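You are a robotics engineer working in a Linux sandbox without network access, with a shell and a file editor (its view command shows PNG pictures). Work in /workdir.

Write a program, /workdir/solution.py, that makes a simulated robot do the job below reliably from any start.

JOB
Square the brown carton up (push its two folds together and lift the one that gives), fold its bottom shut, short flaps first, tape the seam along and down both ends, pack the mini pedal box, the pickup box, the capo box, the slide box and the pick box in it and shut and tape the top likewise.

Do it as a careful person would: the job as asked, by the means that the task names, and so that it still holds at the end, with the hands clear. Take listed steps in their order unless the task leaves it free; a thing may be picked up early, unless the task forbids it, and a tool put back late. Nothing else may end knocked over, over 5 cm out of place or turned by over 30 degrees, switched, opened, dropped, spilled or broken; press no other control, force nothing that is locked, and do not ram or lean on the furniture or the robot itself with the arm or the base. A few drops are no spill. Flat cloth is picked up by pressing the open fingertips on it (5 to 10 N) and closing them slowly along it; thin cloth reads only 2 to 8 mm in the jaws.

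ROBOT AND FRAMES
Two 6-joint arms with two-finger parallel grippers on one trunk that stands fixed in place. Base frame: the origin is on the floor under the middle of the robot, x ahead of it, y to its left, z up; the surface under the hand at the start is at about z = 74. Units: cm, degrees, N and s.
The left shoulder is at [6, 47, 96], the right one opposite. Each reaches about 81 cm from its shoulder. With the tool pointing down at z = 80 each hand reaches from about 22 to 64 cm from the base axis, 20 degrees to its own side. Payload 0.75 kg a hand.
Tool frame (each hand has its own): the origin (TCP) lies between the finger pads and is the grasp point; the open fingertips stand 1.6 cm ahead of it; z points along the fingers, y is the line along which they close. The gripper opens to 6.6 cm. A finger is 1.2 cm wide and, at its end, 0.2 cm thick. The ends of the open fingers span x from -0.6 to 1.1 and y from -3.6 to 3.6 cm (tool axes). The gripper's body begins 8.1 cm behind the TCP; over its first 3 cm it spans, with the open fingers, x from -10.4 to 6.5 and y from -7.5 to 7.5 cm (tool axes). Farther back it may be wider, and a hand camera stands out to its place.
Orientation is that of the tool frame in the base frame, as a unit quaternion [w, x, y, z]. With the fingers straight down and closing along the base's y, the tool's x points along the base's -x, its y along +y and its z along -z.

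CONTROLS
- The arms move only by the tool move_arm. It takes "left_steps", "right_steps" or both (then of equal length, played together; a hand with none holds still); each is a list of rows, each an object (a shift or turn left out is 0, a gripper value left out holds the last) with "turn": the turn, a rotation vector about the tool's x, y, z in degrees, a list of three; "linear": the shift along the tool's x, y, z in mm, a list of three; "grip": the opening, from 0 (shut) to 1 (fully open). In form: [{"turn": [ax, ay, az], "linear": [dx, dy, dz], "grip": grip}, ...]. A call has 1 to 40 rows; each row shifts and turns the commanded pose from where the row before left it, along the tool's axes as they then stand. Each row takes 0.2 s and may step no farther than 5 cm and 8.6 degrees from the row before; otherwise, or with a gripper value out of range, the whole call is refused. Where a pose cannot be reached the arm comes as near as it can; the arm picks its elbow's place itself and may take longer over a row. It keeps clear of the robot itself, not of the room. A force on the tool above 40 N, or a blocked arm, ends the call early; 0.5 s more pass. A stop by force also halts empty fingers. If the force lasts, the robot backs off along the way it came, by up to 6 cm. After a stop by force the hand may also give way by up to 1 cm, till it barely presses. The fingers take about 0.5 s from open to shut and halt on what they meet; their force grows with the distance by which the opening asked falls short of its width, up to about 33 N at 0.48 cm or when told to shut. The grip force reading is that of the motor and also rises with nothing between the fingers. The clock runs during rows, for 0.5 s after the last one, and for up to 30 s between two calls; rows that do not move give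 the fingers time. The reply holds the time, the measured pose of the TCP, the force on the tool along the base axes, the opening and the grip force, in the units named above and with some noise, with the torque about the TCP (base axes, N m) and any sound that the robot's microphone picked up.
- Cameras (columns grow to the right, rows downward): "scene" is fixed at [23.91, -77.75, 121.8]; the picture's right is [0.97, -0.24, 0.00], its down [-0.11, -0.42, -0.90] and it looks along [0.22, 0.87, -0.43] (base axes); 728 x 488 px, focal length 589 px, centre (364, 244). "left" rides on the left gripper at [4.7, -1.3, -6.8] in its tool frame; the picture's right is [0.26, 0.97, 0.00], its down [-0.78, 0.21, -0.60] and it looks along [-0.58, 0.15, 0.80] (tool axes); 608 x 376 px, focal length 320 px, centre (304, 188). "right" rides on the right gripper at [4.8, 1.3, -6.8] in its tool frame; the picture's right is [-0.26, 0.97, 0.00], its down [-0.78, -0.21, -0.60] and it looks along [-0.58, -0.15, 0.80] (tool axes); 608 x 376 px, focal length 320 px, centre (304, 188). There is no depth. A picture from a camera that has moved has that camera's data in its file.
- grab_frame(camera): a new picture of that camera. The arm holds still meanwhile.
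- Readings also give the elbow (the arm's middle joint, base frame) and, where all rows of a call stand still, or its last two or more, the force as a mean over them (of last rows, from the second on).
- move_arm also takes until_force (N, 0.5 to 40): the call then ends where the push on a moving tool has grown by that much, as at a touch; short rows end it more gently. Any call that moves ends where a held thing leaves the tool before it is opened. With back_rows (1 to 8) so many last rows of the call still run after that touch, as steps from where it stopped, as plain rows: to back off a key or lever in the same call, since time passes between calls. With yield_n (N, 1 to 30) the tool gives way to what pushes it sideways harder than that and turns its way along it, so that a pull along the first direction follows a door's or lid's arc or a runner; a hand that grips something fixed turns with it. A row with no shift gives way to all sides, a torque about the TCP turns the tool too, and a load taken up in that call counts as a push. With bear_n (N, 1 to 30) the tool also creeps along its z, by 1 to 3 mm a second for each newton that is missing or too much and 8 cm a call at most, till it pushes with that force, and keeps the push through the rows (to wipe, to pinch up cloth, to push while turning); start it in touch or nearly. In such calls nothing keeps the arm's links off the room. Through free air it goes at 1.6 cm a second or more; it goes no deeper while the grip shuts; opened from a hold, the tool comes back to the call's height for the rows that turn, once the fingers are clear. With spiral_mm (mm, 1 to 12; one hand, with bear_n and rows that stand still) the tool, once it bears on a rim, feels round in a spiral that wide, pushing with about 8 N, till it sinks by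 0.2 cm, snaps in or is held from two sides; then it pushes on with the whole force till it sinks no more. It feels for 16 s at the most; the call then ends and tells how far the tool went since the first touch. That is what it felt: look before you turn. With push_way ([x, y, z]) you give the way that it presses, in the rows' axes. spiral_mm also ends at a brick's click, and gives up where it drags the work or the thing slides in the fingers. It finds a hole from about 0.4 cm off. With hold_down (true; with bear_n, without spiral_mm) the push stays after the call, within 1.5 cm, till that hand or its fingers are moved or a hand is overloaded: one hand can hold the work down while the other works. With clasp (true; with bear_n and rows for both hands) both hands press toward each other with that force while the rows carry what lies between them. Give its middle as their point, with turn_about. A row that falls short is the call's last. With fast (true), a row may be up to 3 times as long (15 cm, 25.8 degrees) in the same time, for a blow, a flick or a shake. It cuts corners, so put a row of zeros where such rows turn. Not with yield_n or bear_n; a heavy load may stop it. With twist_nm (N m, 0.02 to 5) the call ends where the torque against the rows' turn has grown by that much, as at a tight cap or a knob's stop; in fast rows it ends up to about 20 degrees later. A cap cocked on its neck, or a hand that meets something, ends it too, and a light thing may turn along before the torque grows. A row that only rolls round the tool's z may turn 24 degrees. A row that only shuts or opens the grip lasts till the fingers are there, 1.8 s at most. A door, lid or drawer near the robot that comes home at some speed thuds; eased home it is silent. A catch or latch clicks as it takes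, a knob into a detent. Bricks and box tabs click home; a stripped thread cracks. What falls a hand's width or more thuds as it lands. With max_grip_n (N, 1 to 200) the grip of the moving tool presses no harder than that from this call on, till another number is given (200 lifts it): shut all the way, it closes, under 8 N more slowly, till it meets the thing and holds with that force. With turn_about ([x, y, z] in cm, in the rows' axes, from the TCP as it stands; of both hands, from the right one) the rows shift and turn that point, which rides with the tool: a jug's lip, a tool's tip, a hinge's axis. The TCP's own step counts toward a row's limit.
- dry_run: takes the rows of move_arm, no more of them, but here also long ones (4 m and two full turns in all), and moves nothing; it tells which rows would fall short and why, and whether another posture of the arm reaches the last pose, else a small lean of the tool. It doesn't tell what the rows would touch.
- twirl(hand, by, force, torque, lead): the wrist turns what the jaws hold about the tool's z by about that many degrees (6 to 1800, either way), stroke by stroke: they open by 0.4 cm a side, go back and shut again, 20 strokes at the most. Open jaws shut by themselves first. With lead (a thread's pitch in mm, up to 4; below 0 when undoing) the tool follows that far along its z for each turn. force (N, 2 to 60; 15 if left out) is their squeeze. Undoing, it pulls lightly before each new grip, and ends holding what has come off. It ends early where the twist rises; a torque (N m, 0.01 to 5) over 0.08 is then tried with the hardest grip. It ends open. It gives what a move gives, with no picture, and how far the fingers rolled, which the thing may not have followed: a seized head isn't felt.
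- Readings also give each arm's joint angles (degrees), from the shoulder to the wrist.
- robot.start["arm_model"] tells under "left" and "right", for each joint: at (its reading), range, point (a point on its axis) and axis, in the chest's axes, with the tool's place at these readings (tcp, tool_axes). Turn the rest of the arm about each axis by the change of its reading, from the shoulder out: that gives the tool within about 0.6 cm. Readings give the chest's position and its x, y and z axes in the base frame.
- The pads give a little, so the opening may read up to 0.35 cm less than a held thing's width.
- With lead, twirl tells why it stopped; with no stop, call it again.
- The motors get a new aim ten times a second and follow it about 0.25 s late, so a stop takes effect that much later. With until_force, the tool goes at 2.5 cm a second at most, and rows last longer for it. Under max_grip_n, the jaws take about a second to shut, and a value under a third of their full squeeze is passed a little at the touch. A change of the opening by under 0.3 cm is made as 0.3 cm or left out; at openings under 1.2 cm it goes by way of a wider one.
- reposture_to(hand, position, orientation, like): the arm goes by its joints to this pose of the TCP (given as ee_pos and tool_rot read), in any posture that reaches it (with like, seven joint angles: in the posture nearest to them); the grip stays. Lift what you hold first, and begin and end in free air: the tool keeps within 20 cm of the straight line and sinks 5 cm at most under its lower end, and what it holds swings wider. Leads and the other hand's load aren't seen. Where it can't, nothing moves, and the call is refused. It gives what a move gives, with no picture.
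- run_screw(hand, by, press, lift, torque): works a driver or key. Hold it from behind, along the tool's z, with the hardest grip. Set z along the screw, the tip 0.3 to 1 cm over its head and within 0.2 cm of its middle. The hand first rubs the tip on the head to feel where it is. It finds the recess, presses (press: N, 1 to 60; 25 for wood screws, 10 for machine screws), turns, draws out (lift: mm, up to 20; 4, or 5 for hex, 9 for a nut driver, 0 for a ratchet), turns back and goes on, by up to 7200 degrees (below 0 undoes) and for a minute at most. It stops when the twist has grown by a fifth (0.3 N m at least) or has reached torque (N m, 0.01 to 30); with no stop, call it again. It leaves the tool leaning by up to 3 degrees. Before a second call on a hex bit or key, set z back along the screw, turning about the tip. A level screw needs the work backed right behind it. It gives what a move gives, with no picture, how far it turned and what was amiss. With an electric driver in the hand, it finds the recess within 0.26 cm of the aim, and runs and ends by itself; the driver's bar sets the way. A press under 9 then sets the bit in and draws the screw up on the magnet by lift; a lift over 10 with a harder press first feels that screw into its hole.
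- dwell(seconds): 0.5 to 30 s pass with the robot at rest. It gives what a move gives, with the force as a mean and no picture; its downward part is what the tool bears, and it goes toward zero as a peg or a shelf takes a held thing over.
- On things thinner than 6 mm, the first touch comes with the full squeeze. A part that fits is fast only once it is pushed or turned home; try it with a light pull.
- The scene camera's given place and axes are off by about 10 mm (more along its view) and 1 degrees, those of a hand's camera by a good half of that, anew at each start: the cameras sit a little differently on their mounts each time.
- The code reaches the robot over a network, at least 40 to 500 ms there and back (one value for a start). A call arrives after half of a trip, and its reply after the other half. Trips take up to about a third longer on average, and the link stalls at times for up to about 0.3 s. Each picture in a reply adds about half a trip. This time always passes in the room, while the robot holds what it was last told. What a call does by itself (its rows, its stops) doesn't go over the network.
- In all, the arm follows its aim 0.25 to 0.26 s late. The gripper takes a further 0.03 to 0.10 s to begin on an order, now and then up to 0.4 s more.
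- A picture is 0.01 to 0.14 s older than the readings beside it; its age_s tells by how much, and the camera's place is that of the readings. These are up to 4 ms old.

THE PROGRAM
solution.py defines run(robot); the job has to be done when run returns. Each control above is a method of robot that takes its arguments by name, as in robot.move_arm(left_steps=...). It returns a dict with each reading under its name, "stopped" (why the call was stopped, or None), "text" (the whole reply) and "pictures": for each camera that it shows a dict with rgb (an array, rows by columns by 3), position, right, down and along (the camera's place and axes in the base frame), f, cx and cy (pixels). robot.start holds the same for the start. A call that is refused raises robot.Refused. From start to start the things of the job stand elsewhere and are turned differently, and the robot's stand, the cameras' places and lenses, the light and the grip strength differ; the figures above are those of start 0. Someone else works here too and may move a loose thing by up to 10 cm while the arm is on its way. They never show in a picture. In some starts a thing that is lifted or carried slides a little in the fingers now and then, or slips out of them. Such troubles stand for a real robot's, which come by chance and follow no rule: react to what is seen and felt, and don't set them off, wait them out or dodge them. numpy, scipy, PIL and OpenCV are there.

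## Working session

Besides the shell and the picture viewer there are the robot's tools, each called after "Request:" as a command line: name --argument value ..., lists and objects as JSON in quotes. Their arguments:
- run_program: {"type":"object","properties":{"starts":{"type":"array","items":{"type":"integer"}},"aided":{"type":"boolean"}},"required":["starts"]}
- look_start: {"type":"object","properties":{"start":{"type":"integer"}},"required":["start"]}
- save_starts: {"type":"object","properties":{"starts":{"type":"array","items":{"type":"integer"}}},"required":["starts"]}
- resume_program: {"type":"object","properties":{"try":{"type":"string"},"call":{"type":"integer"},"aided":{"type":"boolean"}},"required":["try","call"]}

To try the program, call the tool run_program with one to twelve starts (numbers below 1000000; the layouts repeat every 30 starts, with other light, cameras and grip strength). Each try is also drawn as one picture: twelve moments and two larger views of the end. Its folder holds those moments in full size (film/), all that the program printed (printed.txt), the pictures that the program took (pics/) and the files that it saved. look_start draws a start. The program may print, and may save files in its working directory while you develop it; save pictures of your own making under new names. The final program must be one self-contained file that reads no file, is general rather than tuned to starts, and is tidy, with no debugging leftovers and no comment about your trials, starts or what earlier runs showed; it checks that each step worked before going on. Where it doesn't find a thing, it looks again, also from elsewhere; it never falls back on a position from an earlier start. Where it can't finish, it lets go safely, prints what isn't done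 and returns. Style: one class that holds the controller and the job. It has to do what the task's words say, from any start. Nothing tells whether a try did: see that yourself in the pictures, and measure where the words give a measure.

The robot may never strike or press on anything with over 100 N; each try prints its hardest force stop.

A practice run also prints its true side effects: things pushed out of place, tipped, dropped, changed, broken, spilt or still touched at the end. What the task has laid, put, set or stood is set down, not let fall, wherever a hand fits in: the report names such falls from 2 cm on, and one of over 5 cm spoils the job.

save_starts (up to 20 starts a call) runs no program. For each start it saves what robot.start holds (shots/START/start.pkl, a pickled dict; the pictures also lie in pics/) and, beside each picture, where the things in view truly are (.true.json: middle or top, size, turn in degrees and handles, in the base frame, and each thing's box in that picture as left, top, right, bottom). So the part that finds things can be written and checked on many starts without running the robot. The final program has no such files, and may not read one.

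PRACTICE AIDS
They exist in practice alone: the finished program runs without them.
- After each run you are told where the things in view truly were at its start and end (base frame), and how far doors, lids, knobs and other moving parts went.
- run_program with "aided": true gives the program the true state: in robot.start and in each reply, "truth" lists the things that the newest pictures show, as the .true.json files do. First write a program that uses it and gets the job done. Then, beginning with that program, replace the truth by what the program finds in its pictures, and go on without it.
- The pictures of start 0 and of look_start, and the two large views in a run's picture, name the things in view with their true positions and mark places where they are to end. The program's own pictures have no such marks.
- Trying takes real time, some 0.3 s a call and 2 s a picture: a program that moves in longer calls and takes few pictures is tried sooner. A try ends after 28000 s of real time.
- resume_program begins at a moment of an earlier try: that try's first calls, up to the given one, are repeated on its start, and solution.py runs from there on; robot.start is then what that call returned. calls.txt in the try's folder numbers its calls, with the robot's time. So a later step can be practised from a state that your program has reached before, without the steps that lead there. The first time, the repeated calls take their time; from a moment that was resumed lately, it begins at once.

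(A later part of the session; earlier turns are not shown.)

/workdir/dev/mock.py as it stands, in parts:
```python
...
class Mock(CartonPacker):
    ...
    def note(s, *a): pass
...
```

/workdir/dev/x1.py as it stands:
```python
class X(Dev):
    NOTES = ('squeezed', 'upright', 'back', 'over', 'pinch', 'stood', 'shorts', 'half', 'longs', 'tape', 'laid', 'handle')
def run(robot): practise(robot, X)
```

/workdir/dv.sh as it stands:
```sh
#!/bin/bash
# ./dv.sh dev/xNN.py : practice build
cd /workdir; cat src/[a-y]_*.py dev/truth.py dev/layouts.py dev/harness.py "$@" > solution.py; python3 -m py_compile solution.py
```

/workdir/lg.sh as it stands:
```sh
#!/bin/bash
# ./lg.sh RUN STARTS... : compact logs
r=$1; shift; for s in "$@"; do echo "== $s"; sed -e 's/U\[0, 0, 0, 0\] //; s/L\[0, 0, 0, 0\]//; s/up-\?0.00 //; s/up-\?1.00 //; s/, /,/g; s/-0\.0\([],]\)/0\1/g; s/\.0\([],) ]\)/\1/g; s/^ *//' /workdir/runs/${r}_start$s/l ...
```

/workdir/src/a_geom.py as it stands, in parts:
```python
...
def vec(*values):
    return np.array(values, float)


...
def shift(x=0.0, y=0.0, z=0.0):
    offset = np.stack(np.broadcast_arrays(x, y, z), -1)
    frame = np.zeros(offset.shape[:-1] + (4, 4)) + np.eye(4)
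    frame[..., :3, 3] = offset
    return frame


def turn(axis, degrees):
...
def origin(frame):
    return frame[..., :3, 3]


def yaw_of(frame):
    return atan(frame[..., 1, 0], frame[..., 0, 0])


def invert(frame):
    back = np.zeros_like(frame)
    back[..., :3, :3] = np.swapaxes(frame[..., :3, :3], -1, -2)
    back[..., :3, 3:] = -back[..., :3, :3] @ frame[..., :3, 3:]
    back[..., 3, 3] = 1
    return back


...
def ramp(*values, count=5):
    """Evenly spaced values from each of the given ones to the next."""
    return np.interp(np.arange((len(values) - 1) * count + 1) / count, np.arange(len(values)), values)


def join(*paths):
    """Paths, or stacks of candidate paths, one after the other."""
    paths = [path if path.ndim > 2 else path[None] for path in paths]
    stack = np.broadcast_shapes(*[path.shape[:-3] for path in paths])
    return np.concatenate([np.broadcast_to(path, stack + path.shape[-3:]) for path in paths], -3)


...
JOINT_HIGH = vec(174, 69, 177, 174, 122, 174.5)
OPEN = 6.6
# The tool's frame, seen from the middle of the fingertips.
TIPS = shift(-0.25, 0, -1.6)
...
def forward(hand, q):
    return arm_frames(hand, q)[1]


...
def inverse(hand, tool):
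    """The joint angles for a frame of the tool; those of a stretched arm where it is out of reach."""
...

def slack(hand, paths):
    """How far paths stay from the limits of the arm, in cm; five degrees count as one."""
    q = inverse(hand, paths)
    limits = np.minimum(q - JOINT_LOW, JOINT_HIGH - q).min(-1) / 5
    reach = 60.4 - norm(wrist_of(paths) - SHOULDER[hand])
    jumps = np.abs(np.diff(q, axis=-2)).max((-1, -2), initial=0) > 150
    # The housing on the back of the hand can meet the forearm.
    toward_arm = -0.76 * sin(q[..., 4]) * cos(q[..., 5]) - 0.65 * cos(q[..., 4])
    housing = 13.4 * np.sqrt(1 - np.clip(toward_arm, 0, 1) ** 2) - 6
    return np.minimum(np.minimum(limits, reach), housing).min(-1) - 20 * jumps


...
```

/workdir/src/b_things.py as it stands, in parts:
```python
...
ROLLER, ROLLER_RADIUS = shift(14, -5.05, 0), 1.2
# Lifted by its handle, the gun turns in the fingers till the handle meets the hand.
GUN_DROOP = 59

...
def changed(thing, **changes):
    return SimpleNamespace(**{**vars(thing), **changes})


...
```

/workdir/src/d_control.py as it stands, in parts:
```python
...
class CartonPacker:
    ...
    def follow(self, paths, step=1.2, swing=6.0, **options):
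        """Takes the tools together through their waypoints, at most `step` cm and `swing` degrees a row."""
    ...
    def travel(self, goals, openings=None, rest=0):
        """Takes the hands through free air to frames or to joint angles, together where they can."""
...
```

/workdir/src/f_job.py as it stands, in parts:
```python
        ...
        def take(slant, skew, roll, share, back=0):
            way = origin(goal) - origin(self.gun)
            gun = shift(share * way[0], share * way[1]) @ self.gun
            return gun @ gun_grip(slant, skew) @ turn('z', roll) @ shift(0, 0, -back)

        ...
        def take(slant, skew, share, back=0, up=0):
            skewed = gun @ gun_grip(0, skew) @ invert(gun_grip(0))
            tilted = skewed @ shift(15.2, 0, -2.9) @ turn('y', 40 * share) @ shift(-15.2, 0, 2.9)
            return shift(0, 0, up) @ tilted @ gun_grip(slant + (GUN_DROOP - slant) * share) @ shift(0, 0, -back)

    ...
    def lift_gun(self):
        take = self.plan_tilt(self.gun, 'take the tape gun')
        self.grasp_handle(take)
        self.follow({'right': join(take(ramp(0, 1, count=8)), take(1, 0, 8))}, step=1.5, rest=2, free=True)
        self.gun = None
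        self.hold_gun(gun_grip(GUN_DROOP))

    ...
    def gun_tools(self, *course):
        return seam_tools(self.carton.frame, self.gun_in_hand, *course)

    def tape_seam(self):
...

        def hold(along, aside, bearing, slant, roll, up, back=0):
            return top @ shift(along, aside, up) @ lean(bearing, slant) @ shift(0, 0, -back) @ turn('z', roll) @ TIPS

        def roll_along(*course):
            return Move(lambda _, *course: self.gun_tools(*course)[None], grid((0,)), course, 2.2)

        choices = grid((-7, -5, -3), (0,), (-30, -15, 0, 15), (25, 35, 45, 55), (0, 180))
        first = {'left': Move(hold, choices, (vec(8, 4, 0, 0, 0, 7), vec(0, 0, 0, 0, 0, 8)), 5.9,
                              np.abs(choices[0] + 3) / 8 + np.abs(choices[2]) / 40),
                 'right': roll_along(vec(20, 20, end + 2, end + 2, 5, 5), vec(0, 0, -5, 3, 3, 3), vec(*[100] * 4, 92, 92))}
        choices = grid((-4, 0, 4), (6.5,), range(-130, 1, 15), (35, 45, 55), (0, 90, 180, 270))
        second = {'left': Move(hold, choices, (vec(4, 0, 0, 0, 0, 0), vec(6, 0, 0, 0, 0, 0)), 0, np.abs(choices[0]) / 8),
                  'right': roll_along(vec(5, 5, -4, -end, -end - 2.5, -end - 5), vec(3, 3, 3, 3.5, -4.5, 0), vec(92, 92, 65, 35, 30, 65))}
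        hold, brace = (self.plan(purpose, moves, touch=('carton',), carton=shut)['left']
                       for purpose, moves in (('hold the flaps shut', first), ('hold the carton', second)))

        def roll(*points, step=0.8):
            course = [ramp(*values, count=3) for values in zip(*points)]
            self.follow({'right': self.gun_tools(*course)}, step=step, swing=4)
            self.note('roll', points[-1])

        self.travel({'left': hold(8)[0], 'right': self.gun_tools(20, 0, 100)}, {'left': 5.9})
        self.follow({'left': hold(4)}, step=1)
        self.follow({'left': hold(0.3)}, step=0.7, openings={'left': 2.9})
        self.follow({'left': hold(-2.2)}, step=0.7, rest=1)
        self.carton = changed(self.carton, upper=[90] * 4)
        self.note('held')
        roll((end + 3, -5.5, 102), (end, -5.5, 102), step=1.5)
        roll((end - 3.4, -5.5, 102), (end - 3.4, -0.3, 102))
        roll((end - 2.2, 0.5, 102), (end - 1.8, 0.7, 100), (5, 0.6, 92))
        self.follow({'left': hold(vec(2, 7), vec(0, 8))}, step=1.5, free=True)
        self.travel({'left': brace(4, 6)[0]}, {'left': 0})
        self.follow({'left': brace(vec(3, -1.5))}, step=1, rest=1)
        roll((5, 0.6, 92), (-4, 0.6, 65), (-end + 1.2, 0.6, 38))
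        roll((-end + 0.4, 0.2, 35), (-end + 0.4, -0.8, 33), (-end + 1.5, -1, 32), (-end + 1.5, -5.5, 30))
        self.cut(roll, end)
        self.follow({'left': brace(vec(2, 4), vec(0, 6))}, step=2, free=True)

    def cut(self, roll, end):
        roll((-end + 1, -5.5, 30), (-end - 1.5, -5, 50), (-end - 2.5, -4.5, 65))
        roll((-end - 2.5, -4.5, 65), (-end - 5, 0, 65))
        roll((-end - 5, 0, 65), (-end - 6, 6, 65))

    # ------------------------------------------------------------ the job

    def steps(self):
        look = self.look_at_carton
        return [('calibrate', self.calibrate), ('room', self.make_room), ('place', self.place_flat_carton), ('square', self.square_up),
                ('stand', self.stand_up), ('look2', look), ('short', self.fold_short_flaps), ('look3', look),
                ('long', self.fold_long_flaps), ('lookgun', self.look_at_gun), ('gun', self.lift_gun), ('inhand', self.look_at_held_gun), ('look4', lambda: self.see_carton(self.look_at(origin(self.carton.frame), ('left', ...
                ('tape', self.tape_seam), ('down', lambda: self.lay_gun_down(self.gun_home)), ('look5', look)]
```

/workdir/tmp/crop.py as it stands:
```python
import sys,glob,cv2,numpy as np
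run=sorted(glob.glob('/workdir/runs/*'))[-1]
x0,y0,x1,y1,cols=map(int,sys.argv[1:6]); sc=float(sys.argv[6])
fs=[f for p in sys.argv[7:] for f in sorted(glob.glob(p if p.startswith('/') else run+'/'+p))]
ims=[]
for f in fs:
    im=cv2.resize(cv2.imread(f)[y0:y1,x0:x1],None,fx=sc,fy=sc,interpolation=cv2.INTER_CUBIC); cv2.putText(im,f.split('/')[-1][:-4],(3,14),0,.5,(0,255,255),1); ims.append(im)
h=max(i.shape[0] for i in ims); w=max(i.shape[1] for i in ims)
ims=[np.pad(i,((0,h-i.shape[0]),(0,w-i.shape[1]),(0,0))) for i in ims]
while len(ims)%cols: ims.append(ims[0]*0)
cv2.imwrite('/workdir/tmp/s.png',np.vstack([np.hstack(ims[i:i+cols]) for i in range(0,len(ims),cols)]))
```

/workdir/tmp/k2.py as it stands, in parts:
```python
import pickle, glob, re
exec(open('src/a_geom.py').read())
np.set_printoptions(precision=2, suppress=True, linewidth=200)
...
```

View /workdir/runs/053_start0/film.png

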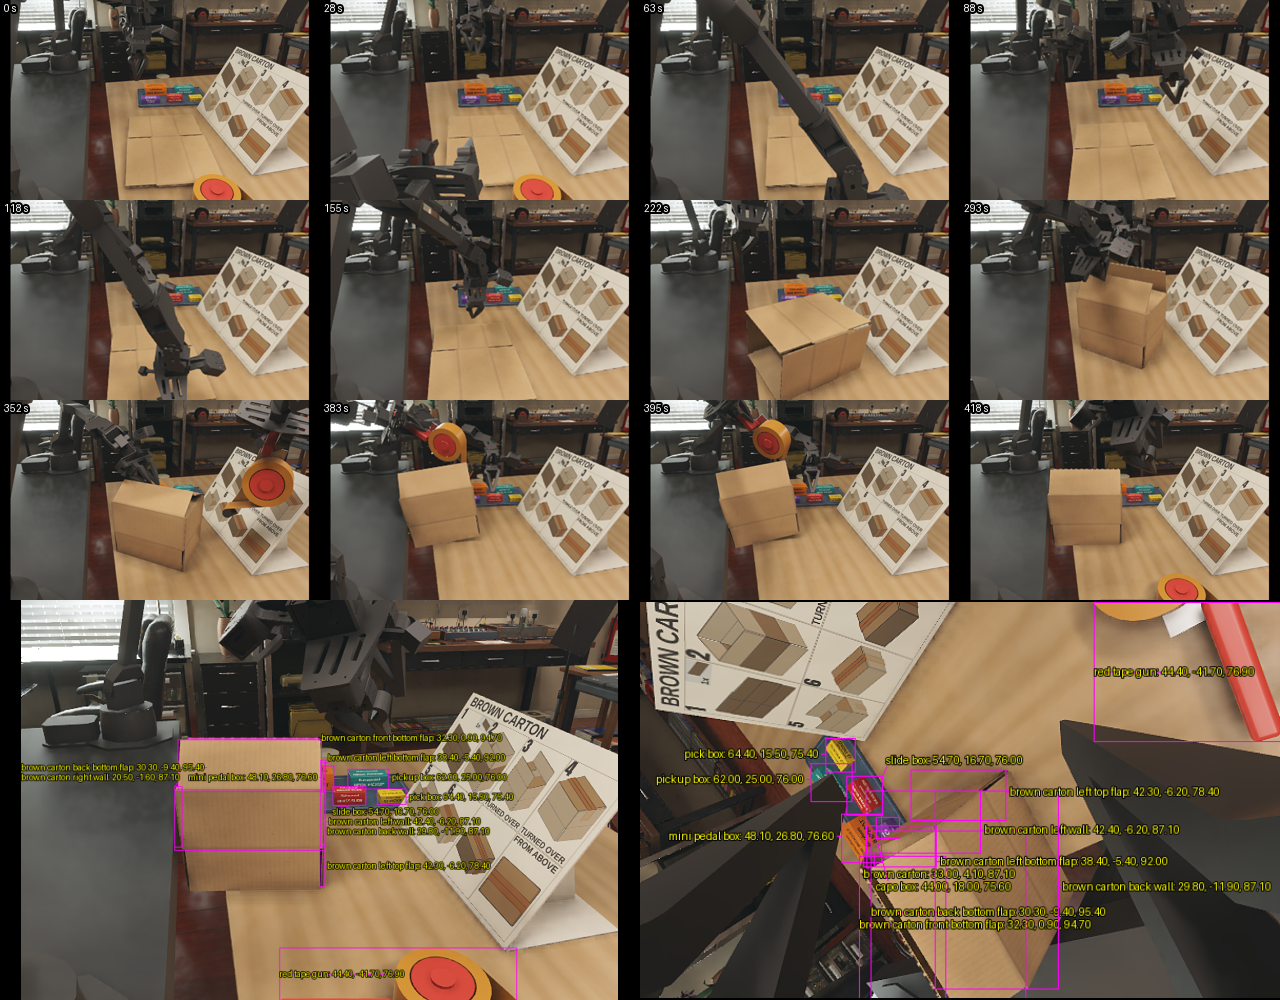

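```bash
cd /workdir && python3 tmp/crop.py 180 130 520 400 2 2 /workdir/runs/053_start0/pics/193_scene.png /workdir/runs/051_start0/pics/19[0-9]_scene.png; ls runs/051_start0/pics | tail -4;  OMP_NUM_THREADS=1 python3 dev/mock.py -v 0 3 | cut -c1-1200
```

```text
184_scene.json
184_scene.png
186_scene.json
186_scene.png
0 ok 274s cpu4 room:2.0[[37,-13,0,90]] room:2.0[[0,0,180]] place:2.0[[37,-13,0,90]] place:2.0[[270,0,0]] place:2.0[[37,-13,0,90]] (36.4,-21.0,74.6,-94) square:2.0[[37,-13,0,90]] square:2.0[[0,44,-78],[0,90]] stand:1.7[[-1,3,0,-10,14,0]] (40.0,-14.0,87.1,-40) short:1.0[[3,0,13,18,-90],[1,0,3,0,90]] long:1.1[[2,0,40,54,0],[0,0,0,32,90]] gun:2.0[[8,-10]] inhand:2.0[[34,-32,-40,90]] tape:1.2[[-3,0,0,45,0],[0]] tape:0.6[[0,6.5,-55,45,270],[0]] down:2.0[[8,0]]
3 ok 278s cpu4 room:2.0[[39,-11.5,0,-90]] room:2.0[[0,0,180]] place:2.0[[39,-11.5,0,-90]] place:2.0[[270,0,0]] place:2.0[[39,-11.5,0,-90]] (38.4,-19.5,74.6,-94) square:2.0[[39,-11.5,0,-90]] square:2.0[[0,44,-78],[0,90]] stand:1.7[[-1,3,0,-10,14,0]] (37.0,-14.0,87.1,-40) short:1.1[[3,0,13,18,-90],[1,0,3,0,-90]] long:1.0[[2,0,40,44,90],[0,0,0,32,90]] gun:1.7[[8,-10]] inhand:2.0[[34,-32,-20,90]] tape:1.5[[-3,0,0,45,0],[0]] tape:0.6[[0,6.5,-70,55,0],[0]] down:1.7[[8,-5]]
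```

View /workdir/tmp/s.png

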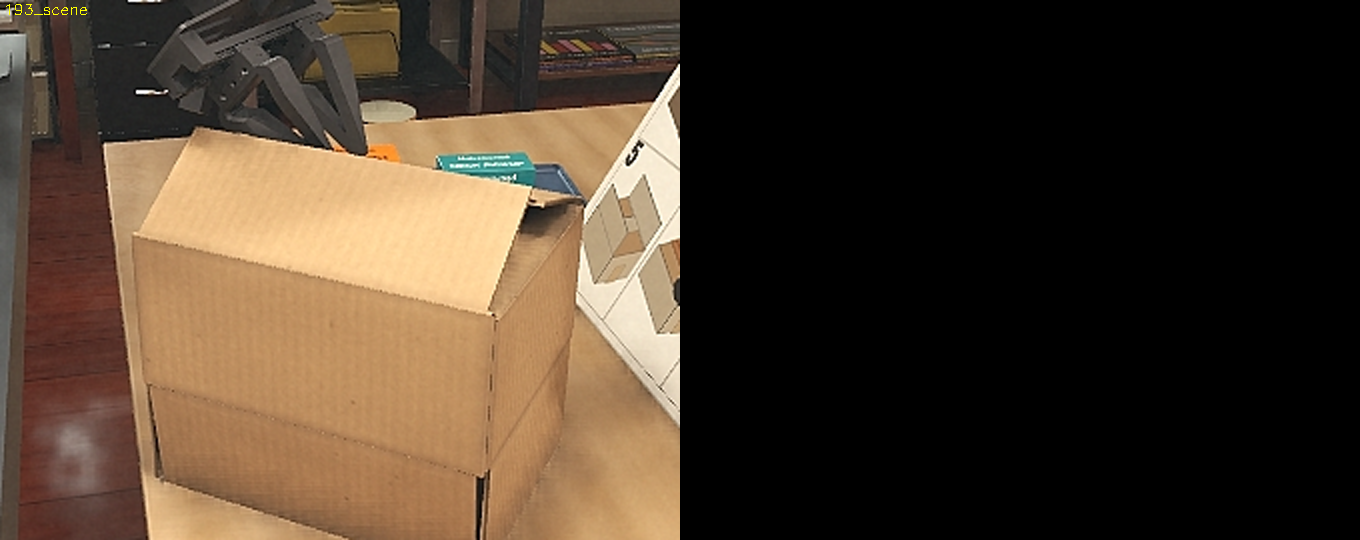

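```bash
cd /workdir && python3 - <<'EOF'
s=open('src/a_geom.py').read()
s=s.replace('''def slack(hand, paths):''','''def pressing(hand, tools, points, forces):
    """The frames to aim at so that the soft arm, held at `tools`, pushes with `forces` at the frames `points`."""
    q = inverse(hand, tools)
    nudged = forward(hand, q[..., None, :] + np.eye(6)) @ (invert(tools) @ points)[..., None, :, :]
    torques = ((origin(nudged) - origin(points)[..., None, :]) * forces[..., None, :]).sum(-1) * np.degrees(0.01)
    return forward(hand, q + torques / STIFFNESS)


def slack(hand, paths):''')
s=s.replace("OPEN = 6.6\n","# In N m for each degree.\nSTIFFNESS = vec(2.65, 2.65, 3.5, 1.25, 1.4, 1.0)\nOPEN = 6.6\n")
open('src/a_geom.py','w').write(s)
s=open('src/b_things.py').read()
s=s.replace("GUN_DROOP = 59","GUN_DROOP = 56")
open('src/b_things.py','w').write(s)
s=open('src/f_job.py').read()
s=s.replace("""        self.follow({'right': join(take(ramp(0, 1, count=8)), take(1, 0, 8))}, step=1.5, rest=2, free=True)
""","""        self.follow({'right': take(ramp(0, 1.05, count=8))}, step=1.5, rest=2, max_grip_n=12)
        self.follow({'right': take(1.05)}, rest=4, max_grip_n=200)
        self.follow({'right': take(1, 0, 8)}, step=1.5, rest=1, free=True)
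""")
a=s.index("        def roll(*points"); b=s.index("    # ------------------------------------------------------------ the job")
s=s[:a]+'''        def roll(*points, step=0.8):
            along, above, pitch, on, down = [ramp(*values, count=3) for values in zip(*points)]
            tools = self.gun_tools(along, above, pitch)
            forces = origin(turn('z', yaw_of(top)) @ shift(-on, 0, -down))
            self.follow({'right': pressing('right', tools, tools @ self.gun_in_hand @ ROLLER, forces)}, step=step, swing=4)
            self.note('roll', points[-1])

        self.travel({'left': hold(8)[0], 'right': self.gun_tools(20, 0, 100)}, {'left': OPEN})
        self.follow({'left': hold(vec(5, 1))}, step=0.8)
        self.follow({'left': pressing('left', hold(0.5), hold(0.5) @ invert(TIPS), vec(0, 0, -20))}, step=0.7, rest=1, openings={'left': 4.5})
        self.carton = changed(self.carton, upper=[90] * 4)
        self.note('held')
        roll((end + 3, -5.5, 102, 0, 0), (end, -5.5, 102, 0, 0), step=1.5)
        roll((end, -5.5, 102, 0, 0), (end, -5.5, 102, 9, 0))
        roll((end, -5.5, 102, 9, 0), (end, -0.3, 102, 9, -2))
        roll((end - 0.2, 0.5, 102, 8, -1), (end - 0.8, 1.1, 102, 6, 2), (end - 1.6, 1.2, 100, 3, 6), (5, 1.2, 92, 2, 7))
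        self.follow({'left': hold(vec(2, 7), vec(0, 8))}, step=1.5, free=True)
        self.travel({'left': brace(4, 6)[0]}, {'left': 0})
        self.follow({'left': join(brace(vec(3, 0.6)), pressing('left', brace(0.4), brace(0.4) @ invert(TIPS), vec(0, 0, -14)))}, step=1, rest=1)
        roll((5, 1.2, 92, 2, 7), (-4, 1.2, 65, 2, 7))
        roll((-4, 1.2, 65, 2, 7), (-end + 1.6, 1.2, 38, 2, 7))
        roll((-end + 0.8, 1.1, 36, 0, 6), (-end + 0.2, 0.5, 34, -4, 5), (-end, -0.3, 32, -7, 2))
        roll((-end, -0.3, 32, -7, 2), (-end, -5.5, 30, -7, 2))
        self.cut(roll, end)
        self.follow({'left': brace(vec(2, 4), vec(0, 6))}, step=2, free=True)

    def cut(self, roll, end):
        roll((-end, -5.5, 30, -7, 2), (-end, -5.5, 48, -5, 0))
        roll((-end, -5.5, 48, -5, 0), (-end - 0.8, -5.5, 65, -4, 0))
        roll((-end - 0.8, -5.5, 65, -4, 0), (-end - 1.2, -7, 65, 0, 0))
        roll((-end - 1.2, -7, 65, 0, 0), (-end - 4, -6, 65, 0, 0))
        roll((-end - 4, -6, 65, 0, 0), (-end - 6, 0, 65, 0, 0))
        roll((-end - 6, 0, 65, 0, 0), (-end - 6, 6, 65, 0, 0))

'''+s[b:]
s=s.replace("vec(0, 0, 0, 0, 0, 8)), 5.9,","vec(0, 0, 0, 0, 0, 8)), OPEN,")
open('src/f_job.py','w').write(s)
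EOF
OMP_NUM_THREADS=1 python3 dev/mock.py 0 | cut -c1-1200; ./dv.sh dev/x1.py
```

```text
0 ok 288s cpu4 room:2.0 room:2.0 place:2.0 place:2.0 place:2.0 (36.4,-21.0,74.6,-94) square:2.0 square:2.0 stand:1.7 (40.0,-14.0,87.1,-40) short:1.0 long:1.1 gun:2.0 inhand:2.0 tape:1.5 tape:0.6 down:2.0
```

Request:
resume_program --try "051_start0" --call 141 --aided true

```text
start 0: the program ran to its end; ended at 405 s after 46 calls; force stops 0; side effects: order carton front bottom is still touched; order gun is still touched; picture: runs/054_start0/film.png
truly, at the start (base frame, cm): brown carton middle [43.8, -6.6, 74.2], turned -98.0 degrees; mini pedal box middle [48.1, 26.8, 76.6], turned -7.0 degrees; brown carton inside top [39.4, -6.0, 82.3], turned -98.0 degrees; pickup box middle [62.0, 25.0, 76.0], turned -7.0 degrees; capo box middle [44.0, 18.0, 75.6], turned -9.0 degrees; slide box middle [54.7, 16.7, 76.0], turned -9.0 degrees; pick box middle [64.4, 15.5, 75.4], turned -6.0 degrees; brown carton front bottom flap middle [34.8, -5.3, 74.2], turned to 0.0 degrees (shut 90.0, open 0.0); brown carton left bottom flap middle [35.6, -2.4, 74.8], turned to 0.0 degrees (shut 90.0, open 0.0); brown carton back bottom flap middle [32.5, -21.2, 75.1], turned to 0.0 degrees (shut 90.0, open 0.0); brown carton left wall middle [44.2, -3.7, 74.8], turned to 2.0 degrees (shut 90.0, open 0.0); brown carton back wall middle [41.5, -22.5, 75.1], turned to 178.0 degrees (shut 90.0, open 0.0); brown carton right bottom flap middle [32.4, -24.2, 74.5], turned to -0.0 degrees (shut 90.0, open 0.0); brown carton right wall middle [41.1, -25.5, 74.5], turned to 2.0 degrees (shut 90.0, open 0.0); brown carton left top flap middle [52.9, -4.9, 74.8], turned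 to 0.0 degrees (shut 90.0, open 0.0); brown carton front top flap middle [52.9, -8.0, 74.2], turned to 0.0 degrees (shut 90.0, open 0.0)
truly, at the end (base frame, cm): brown carton middle [40.1, -3.3, 87.1], turned 134.0 degrees; mini pedal box middle [48.1, 26.8, 76.6], turned -7.0 degrees; brown carton inside top [34.2, -9.0, 91.6], turned 134.0 degrees; pickup box middle [62.0, 25.0, 76.0], turned -7.0 degrees; capo box middle [44.0, 18.0, 75.6], turned -9.0 degrees; slide box middle [54.7, 16.7, 76.0], turned -9.0 degrees; pick box middle [64.4, 15.5, 75.4], turned -6.0 degrees; brown carton left bottom flap middle [39.0, -13.8, 91.7], turned to 91.3 degrees (shut 90.0, open 0.0); red tape gun middle [31.6, -5.0, 105.8], turned -50.0 degrees; brown carton front bottom flap middle [37.2, -6.2, 92.1], turned to 90.3 degrees (shut 90.0, open 0.0); brown carton left wall middle [41.8, -16.8, 87.1], turned to 87.8 degrees (shut 90.0, open 0.0); brown carton back bottom flap middle [29.8, -12.5, 95.3], turned to 39.0 degrees (shut 90.0, open 0.0); brown carton right bottom flap middle [29.0, -3.8, 91.7], turned to 90.6 degrees (shut 90.0, open 0.0); brown carton front top flap middle [40.4, -3.0, 78.0], turned to -6.5 degrees (shut 90.0, open 0.0); brown carton left top flap middle [41.7, -16.8, 78.4], turned to 0.3 degrees (shut 90.0, open 0.0); brown carton back wall middle [27.9, -14.3, 87.1], turned to 92.2 degrees (shut 90.0, open 0.0)
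truly, parts that move: brown carton front bottom flap turns from 90 (shut) to 0 (open) degrees: 0 at the start, -1.5 to 90.7 on the way, 90.3 at the end; brown carton left bottom flap turns from 90 (shut) to 0 (open) degrees: 0 at the start, 0 to 140.6 on the way, 91.3 at the end; brown carton back bottom flap turns from 90 (shut) to 0 (open) degrees: 0 at the start, -6.2 to 90.7 on the way, 39 at the end; brown carton left wall turns from 90 (shut) to 0 (open) degrees: 2 at the start, 2 to 135 on the way, 87.8 at the end; brown carton back wall turns from 90 (shut) to 0 (open) degrees: 178 at the start, 45 to 178 on the way, 92.2 at the end; brown carton right bottom flap turns from 90 (shut) to 0 (open) degrees: -0 at the start, -0 to 142.1 on the way, 90.6 at the end; brown carton right wall turns from 90 (shut) to 0 (open) degrees: 2 at the start, 2 to 135 on the way, 87.9 at the end; brown carton left top flap turns from 90 (shut) to 0 (open) degrees: 0 at the start, 0 to 0.4 on the way, 0.3 at the end
resumed /workdir/runs/051_start0/ck_gun.pkl
   grip [-4.8 -2.1  0. ] phi 55.5 2.17
  STOP 187 stopped in row 7 (right hand): the arm was blocked; the commanded pose is now the measured one
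TROUBLE in tape stopped in row 7 (right hand): the arm was blocked; the commanded pose is now the measured one 1299
inhand:149@336 tape:157@347 end 405
```

```bash
cd /workdir && ./lg.sh 054 0 | cut -c1-220; ls runs/054_start0/pics | grep png | tr '\n' ' '
```

```text
== 0
145 handle 2.17 e [0.2,-0.1,-0.1] [0.3,0,0] F [-6,6,-2] [-10,1,4] (40.9,-14.2,87.1,-42) sh90 U[53,87,53,86] L[1,0,0,0]
carton (40.9,-14.2,87.1,-42) sh90 U[53,87,53,87] L[1,0,1,0]
161 held roller [20.5 -0.1  0.7] e99 phi55 e [0.9,-1.7,7.8] [0.2,0,0.5] F [3,-8,35] [-18,-3,-12] (41,-14.1,87.1,-42) sh90 U[90,92,90,92] L[1,0,1,0]
163 roll [ 12.6  -5.5 102.    0.    0. ] roller [12.8 -0.2 -5.9] e102 phi55 e [0.9,-1.6,7.7] [0.2,0,-0.6] F [3,-7,36] [19,4,-1] (41,-14,87.1,-42) sh90 U[91,95,91,95] L[1,0,1,0]
165 roll [ 12.6  -5.5 102.    9.    0. ] roller [11.8 -0.7 -6. ] e103 phi55 e [0.9,-1.6,7.7] [0.8,-1.1,-0.5] F [2,-4,35] [13,-2,0] (41,-14,87.1,-42) sh90 U[91,96,91,96] L[1,0,2,0]
167 roll [ 12.6  -0.3 102.    9.   -2. ] roller [11.5 -0.3  0. ] e103 phi55 e [0.9,-1.6,7.7] [0.6,-0.9,-0.3] F [1,-3,35] [-7,-5,-12] (41,-14,87.1,-42) sh90 U[91,96,91,96] L[1,0,2,0] rip,rip
169 roll [ 5.   1.2 92.   2.   7. ] roller [10.  -2.1 -0.8] e87 phi53 e [0.8,-1.6,7.7] [1.7,-2.1,-0.3] F [1,-2,35] [25,-1,2] (41,-14,87.1,-42) sh90 U[91,96,91,96] L[1,0,1,0]
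174 roll [-4.   1.2 65.   2.   7. ] roller [ 5.8 -1.8  0.2] e64 phi52 e [0.2,-1,5] [0.5,-0.5,0.7] F [-12,10,20] [-1,-11,-3] (34.8,-8.1,87.1,-46) sh88 U[33,98,90,92] L[1,0,0,0]
176 roll [-11.    1.2  38.    2.    7. ] roller [-1.5 -1.2  0.3] e38 phi53 e [0,-1.2,5] [0.5,-0.3,0.8] F [-6,3,21] [4,-15,-2] (34.6,-8.3,87.1,-46) sh88 U[34,90,90,90] L[1,0,-1,0] snap
178 roll [-12.6  -0.3  32.   -7.    2. ] roller [-1.3 -0.2  0.5] e30 phi54 e [-0.3,-1.4,5] [0.3,0.1,1] F [-5,0,20] [5,-7,1] (34.3,-8.5,87.1,-46) sh88 U[40,90,90,90] L[1,0,-4,0]
180 roll [-12.6  -5.5  30.   -7.    2. ] roller [-0.7  1.9 -0.6] e23 phi53 e [-0.9,-1.9,4.9] [0.3,0.7,3.2] F [-5,-4,19] [2,14,20] (33.7,-9.1,87,-46) sh88 U[54,90,90,90] L[1,0,-10,0]
182 roll [-12.6  -5.5  48.   -5.    0. ] roller [ 0.2  1.  -0.5] e42 phi53 e [-0.6,-1.6,5] [0.3,0,3.2] F [-6,2,21] [-1,14,16] (33.9,-8.9,87.1,-46) sh88 U[45,90,90,90] L[1,0,-7,0]
184 roll [-13.4  -5.5  65.   -4.    0. ] roller [-0.1  1.4  0.2] e59 phi52 e [-0.5,-1.5,4.9] [0.5,-0.2,4.6] F [-6,2,22] [-1,10,25] (34,-8.8,87.1,-46) sh88 U[45,90,90,91] L[1,0,-6,0]
186 roll [-13.8  -7.   65.    0.    0. ] roller [-1.2 -0.1 -1. ] e59 phi48 e [-0.5,-1.5,5] [0.7,0,4.2] F [-4,-1,21] [2,1,26] (34,-8.7,87.1,-46) sh88 U[39,92,90,91] L[1,0,-6,0]
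176_scene.png 183_left.png 184_scene.png 186_left.png 187_scene.png 192_scene.png 194_scene.png 196_scene.png 198_scene.png 200_scene.png 205_scene.png 207_scene.png 209_scene.png 211_scene.png 213_scene.png 215_scene.png 217_scene.png 
```

```bash
cd /workdir && python3 tmp/crop.py 250 100 600 380 2 1.8 /workdir/runs/054_start0/pics/19[68]_scene.png /workdir/runs/054_start0/pics/20[05]_scene.png
```

```text
(no output)
```

View /workdir/tmp/s.png

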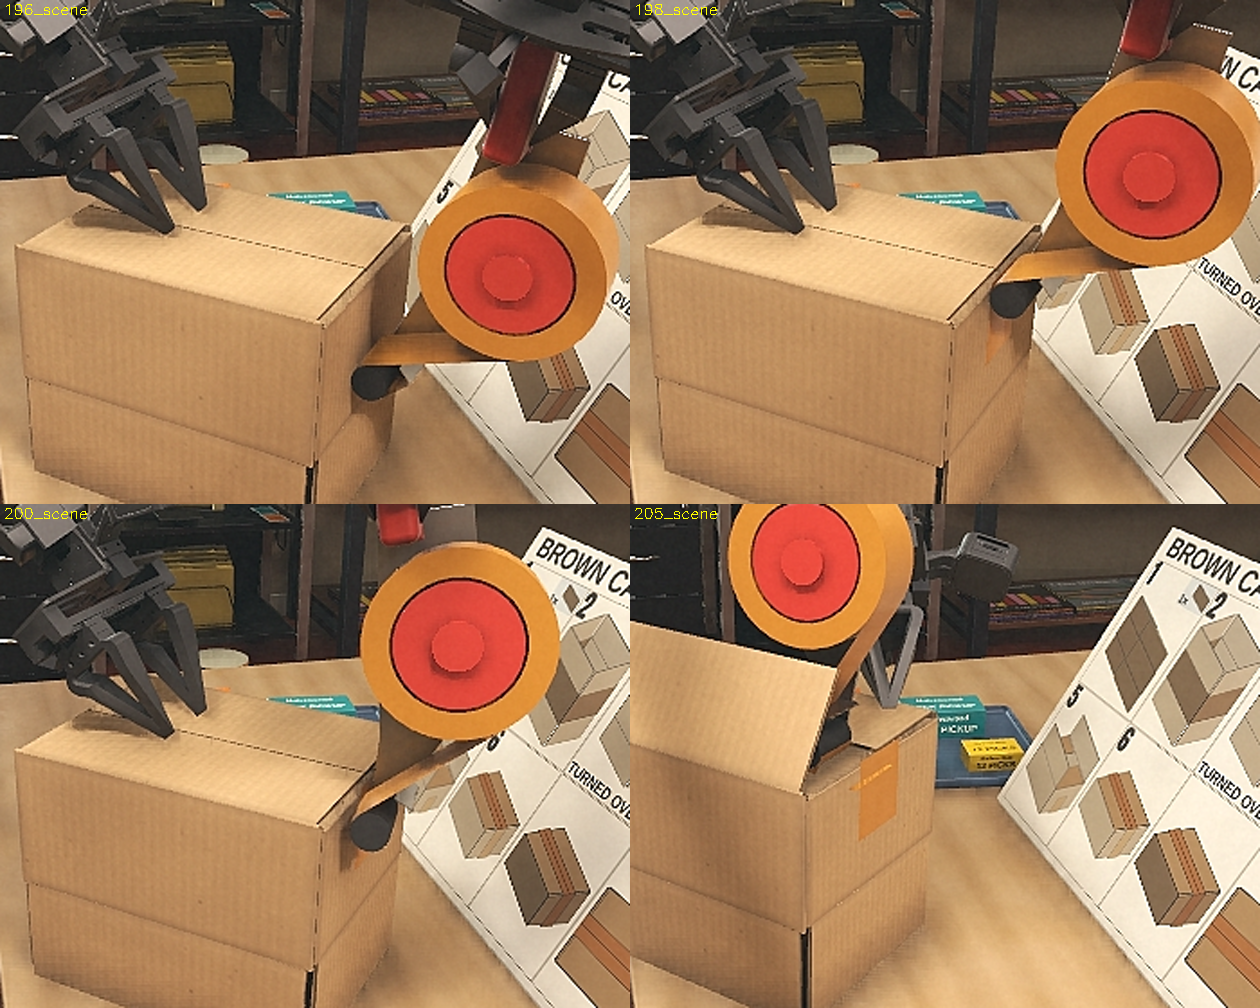

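```bash
cd /workdir; ls; wc -l src/*.py dev/*.py
```

```text
__pycache__
dev
dv.sh
last.sh
lg.sh
mk.sh
pics
runs
shots
solution.py
src
start0
tmp
   290 src/a_geom.py
    88 src/b_things.py
   203 src/c_vision.py
   298 src/d_control.py
    51 src/e_look.py
   406 src/f_job.py
    77 dev/ba.py
   115 dev/base.py
     2 dev/cal0.py
   137 dev/dev2.py
    21 dev/e1.py
    19 dev/e10.py
    16 dev/e11.py
    21 dev/e12.py
    24 dev/e13.py
    15 dev/e14.py
     4 dev/e15.py
    20 dev/e16.py
    19 dev/e17.py
    15 dev/e18.py
    23 dev/e19.py
    11 dev/e2.py
    15 dev/e20.py
    18 dev/e21.py
    16 dev/e22.py
    18 dev/e23.py
     7 dev/e24.py
    10 dev/e25.py
     7 dev/e26.py
    11 dev/e27.py
    43 dev/e28.py
    30 dev/e29.py
    19 dev/e3.py
    12 dev/e4.py
    10 dev/e5.py
    11 dev/e6.py
    11 dev/e7.py
    17 dev/e8.py
    20 dev/e9.py
   108 dev/h.py
    87 dev/harness.py
    20 dev/kin.py
    27 dev/layouts.py
    59 dev/mock.py
   142 dev/old_control.py
   163 dev/old_geom.py
    15 dev/s1.py
    16 dev/s2.py
    43 dev/truth.py
     3 dev/x1.py
    47 dev/x2.py
    51 dev/x3.py
    10 dev/x4.py
  2941 total
```

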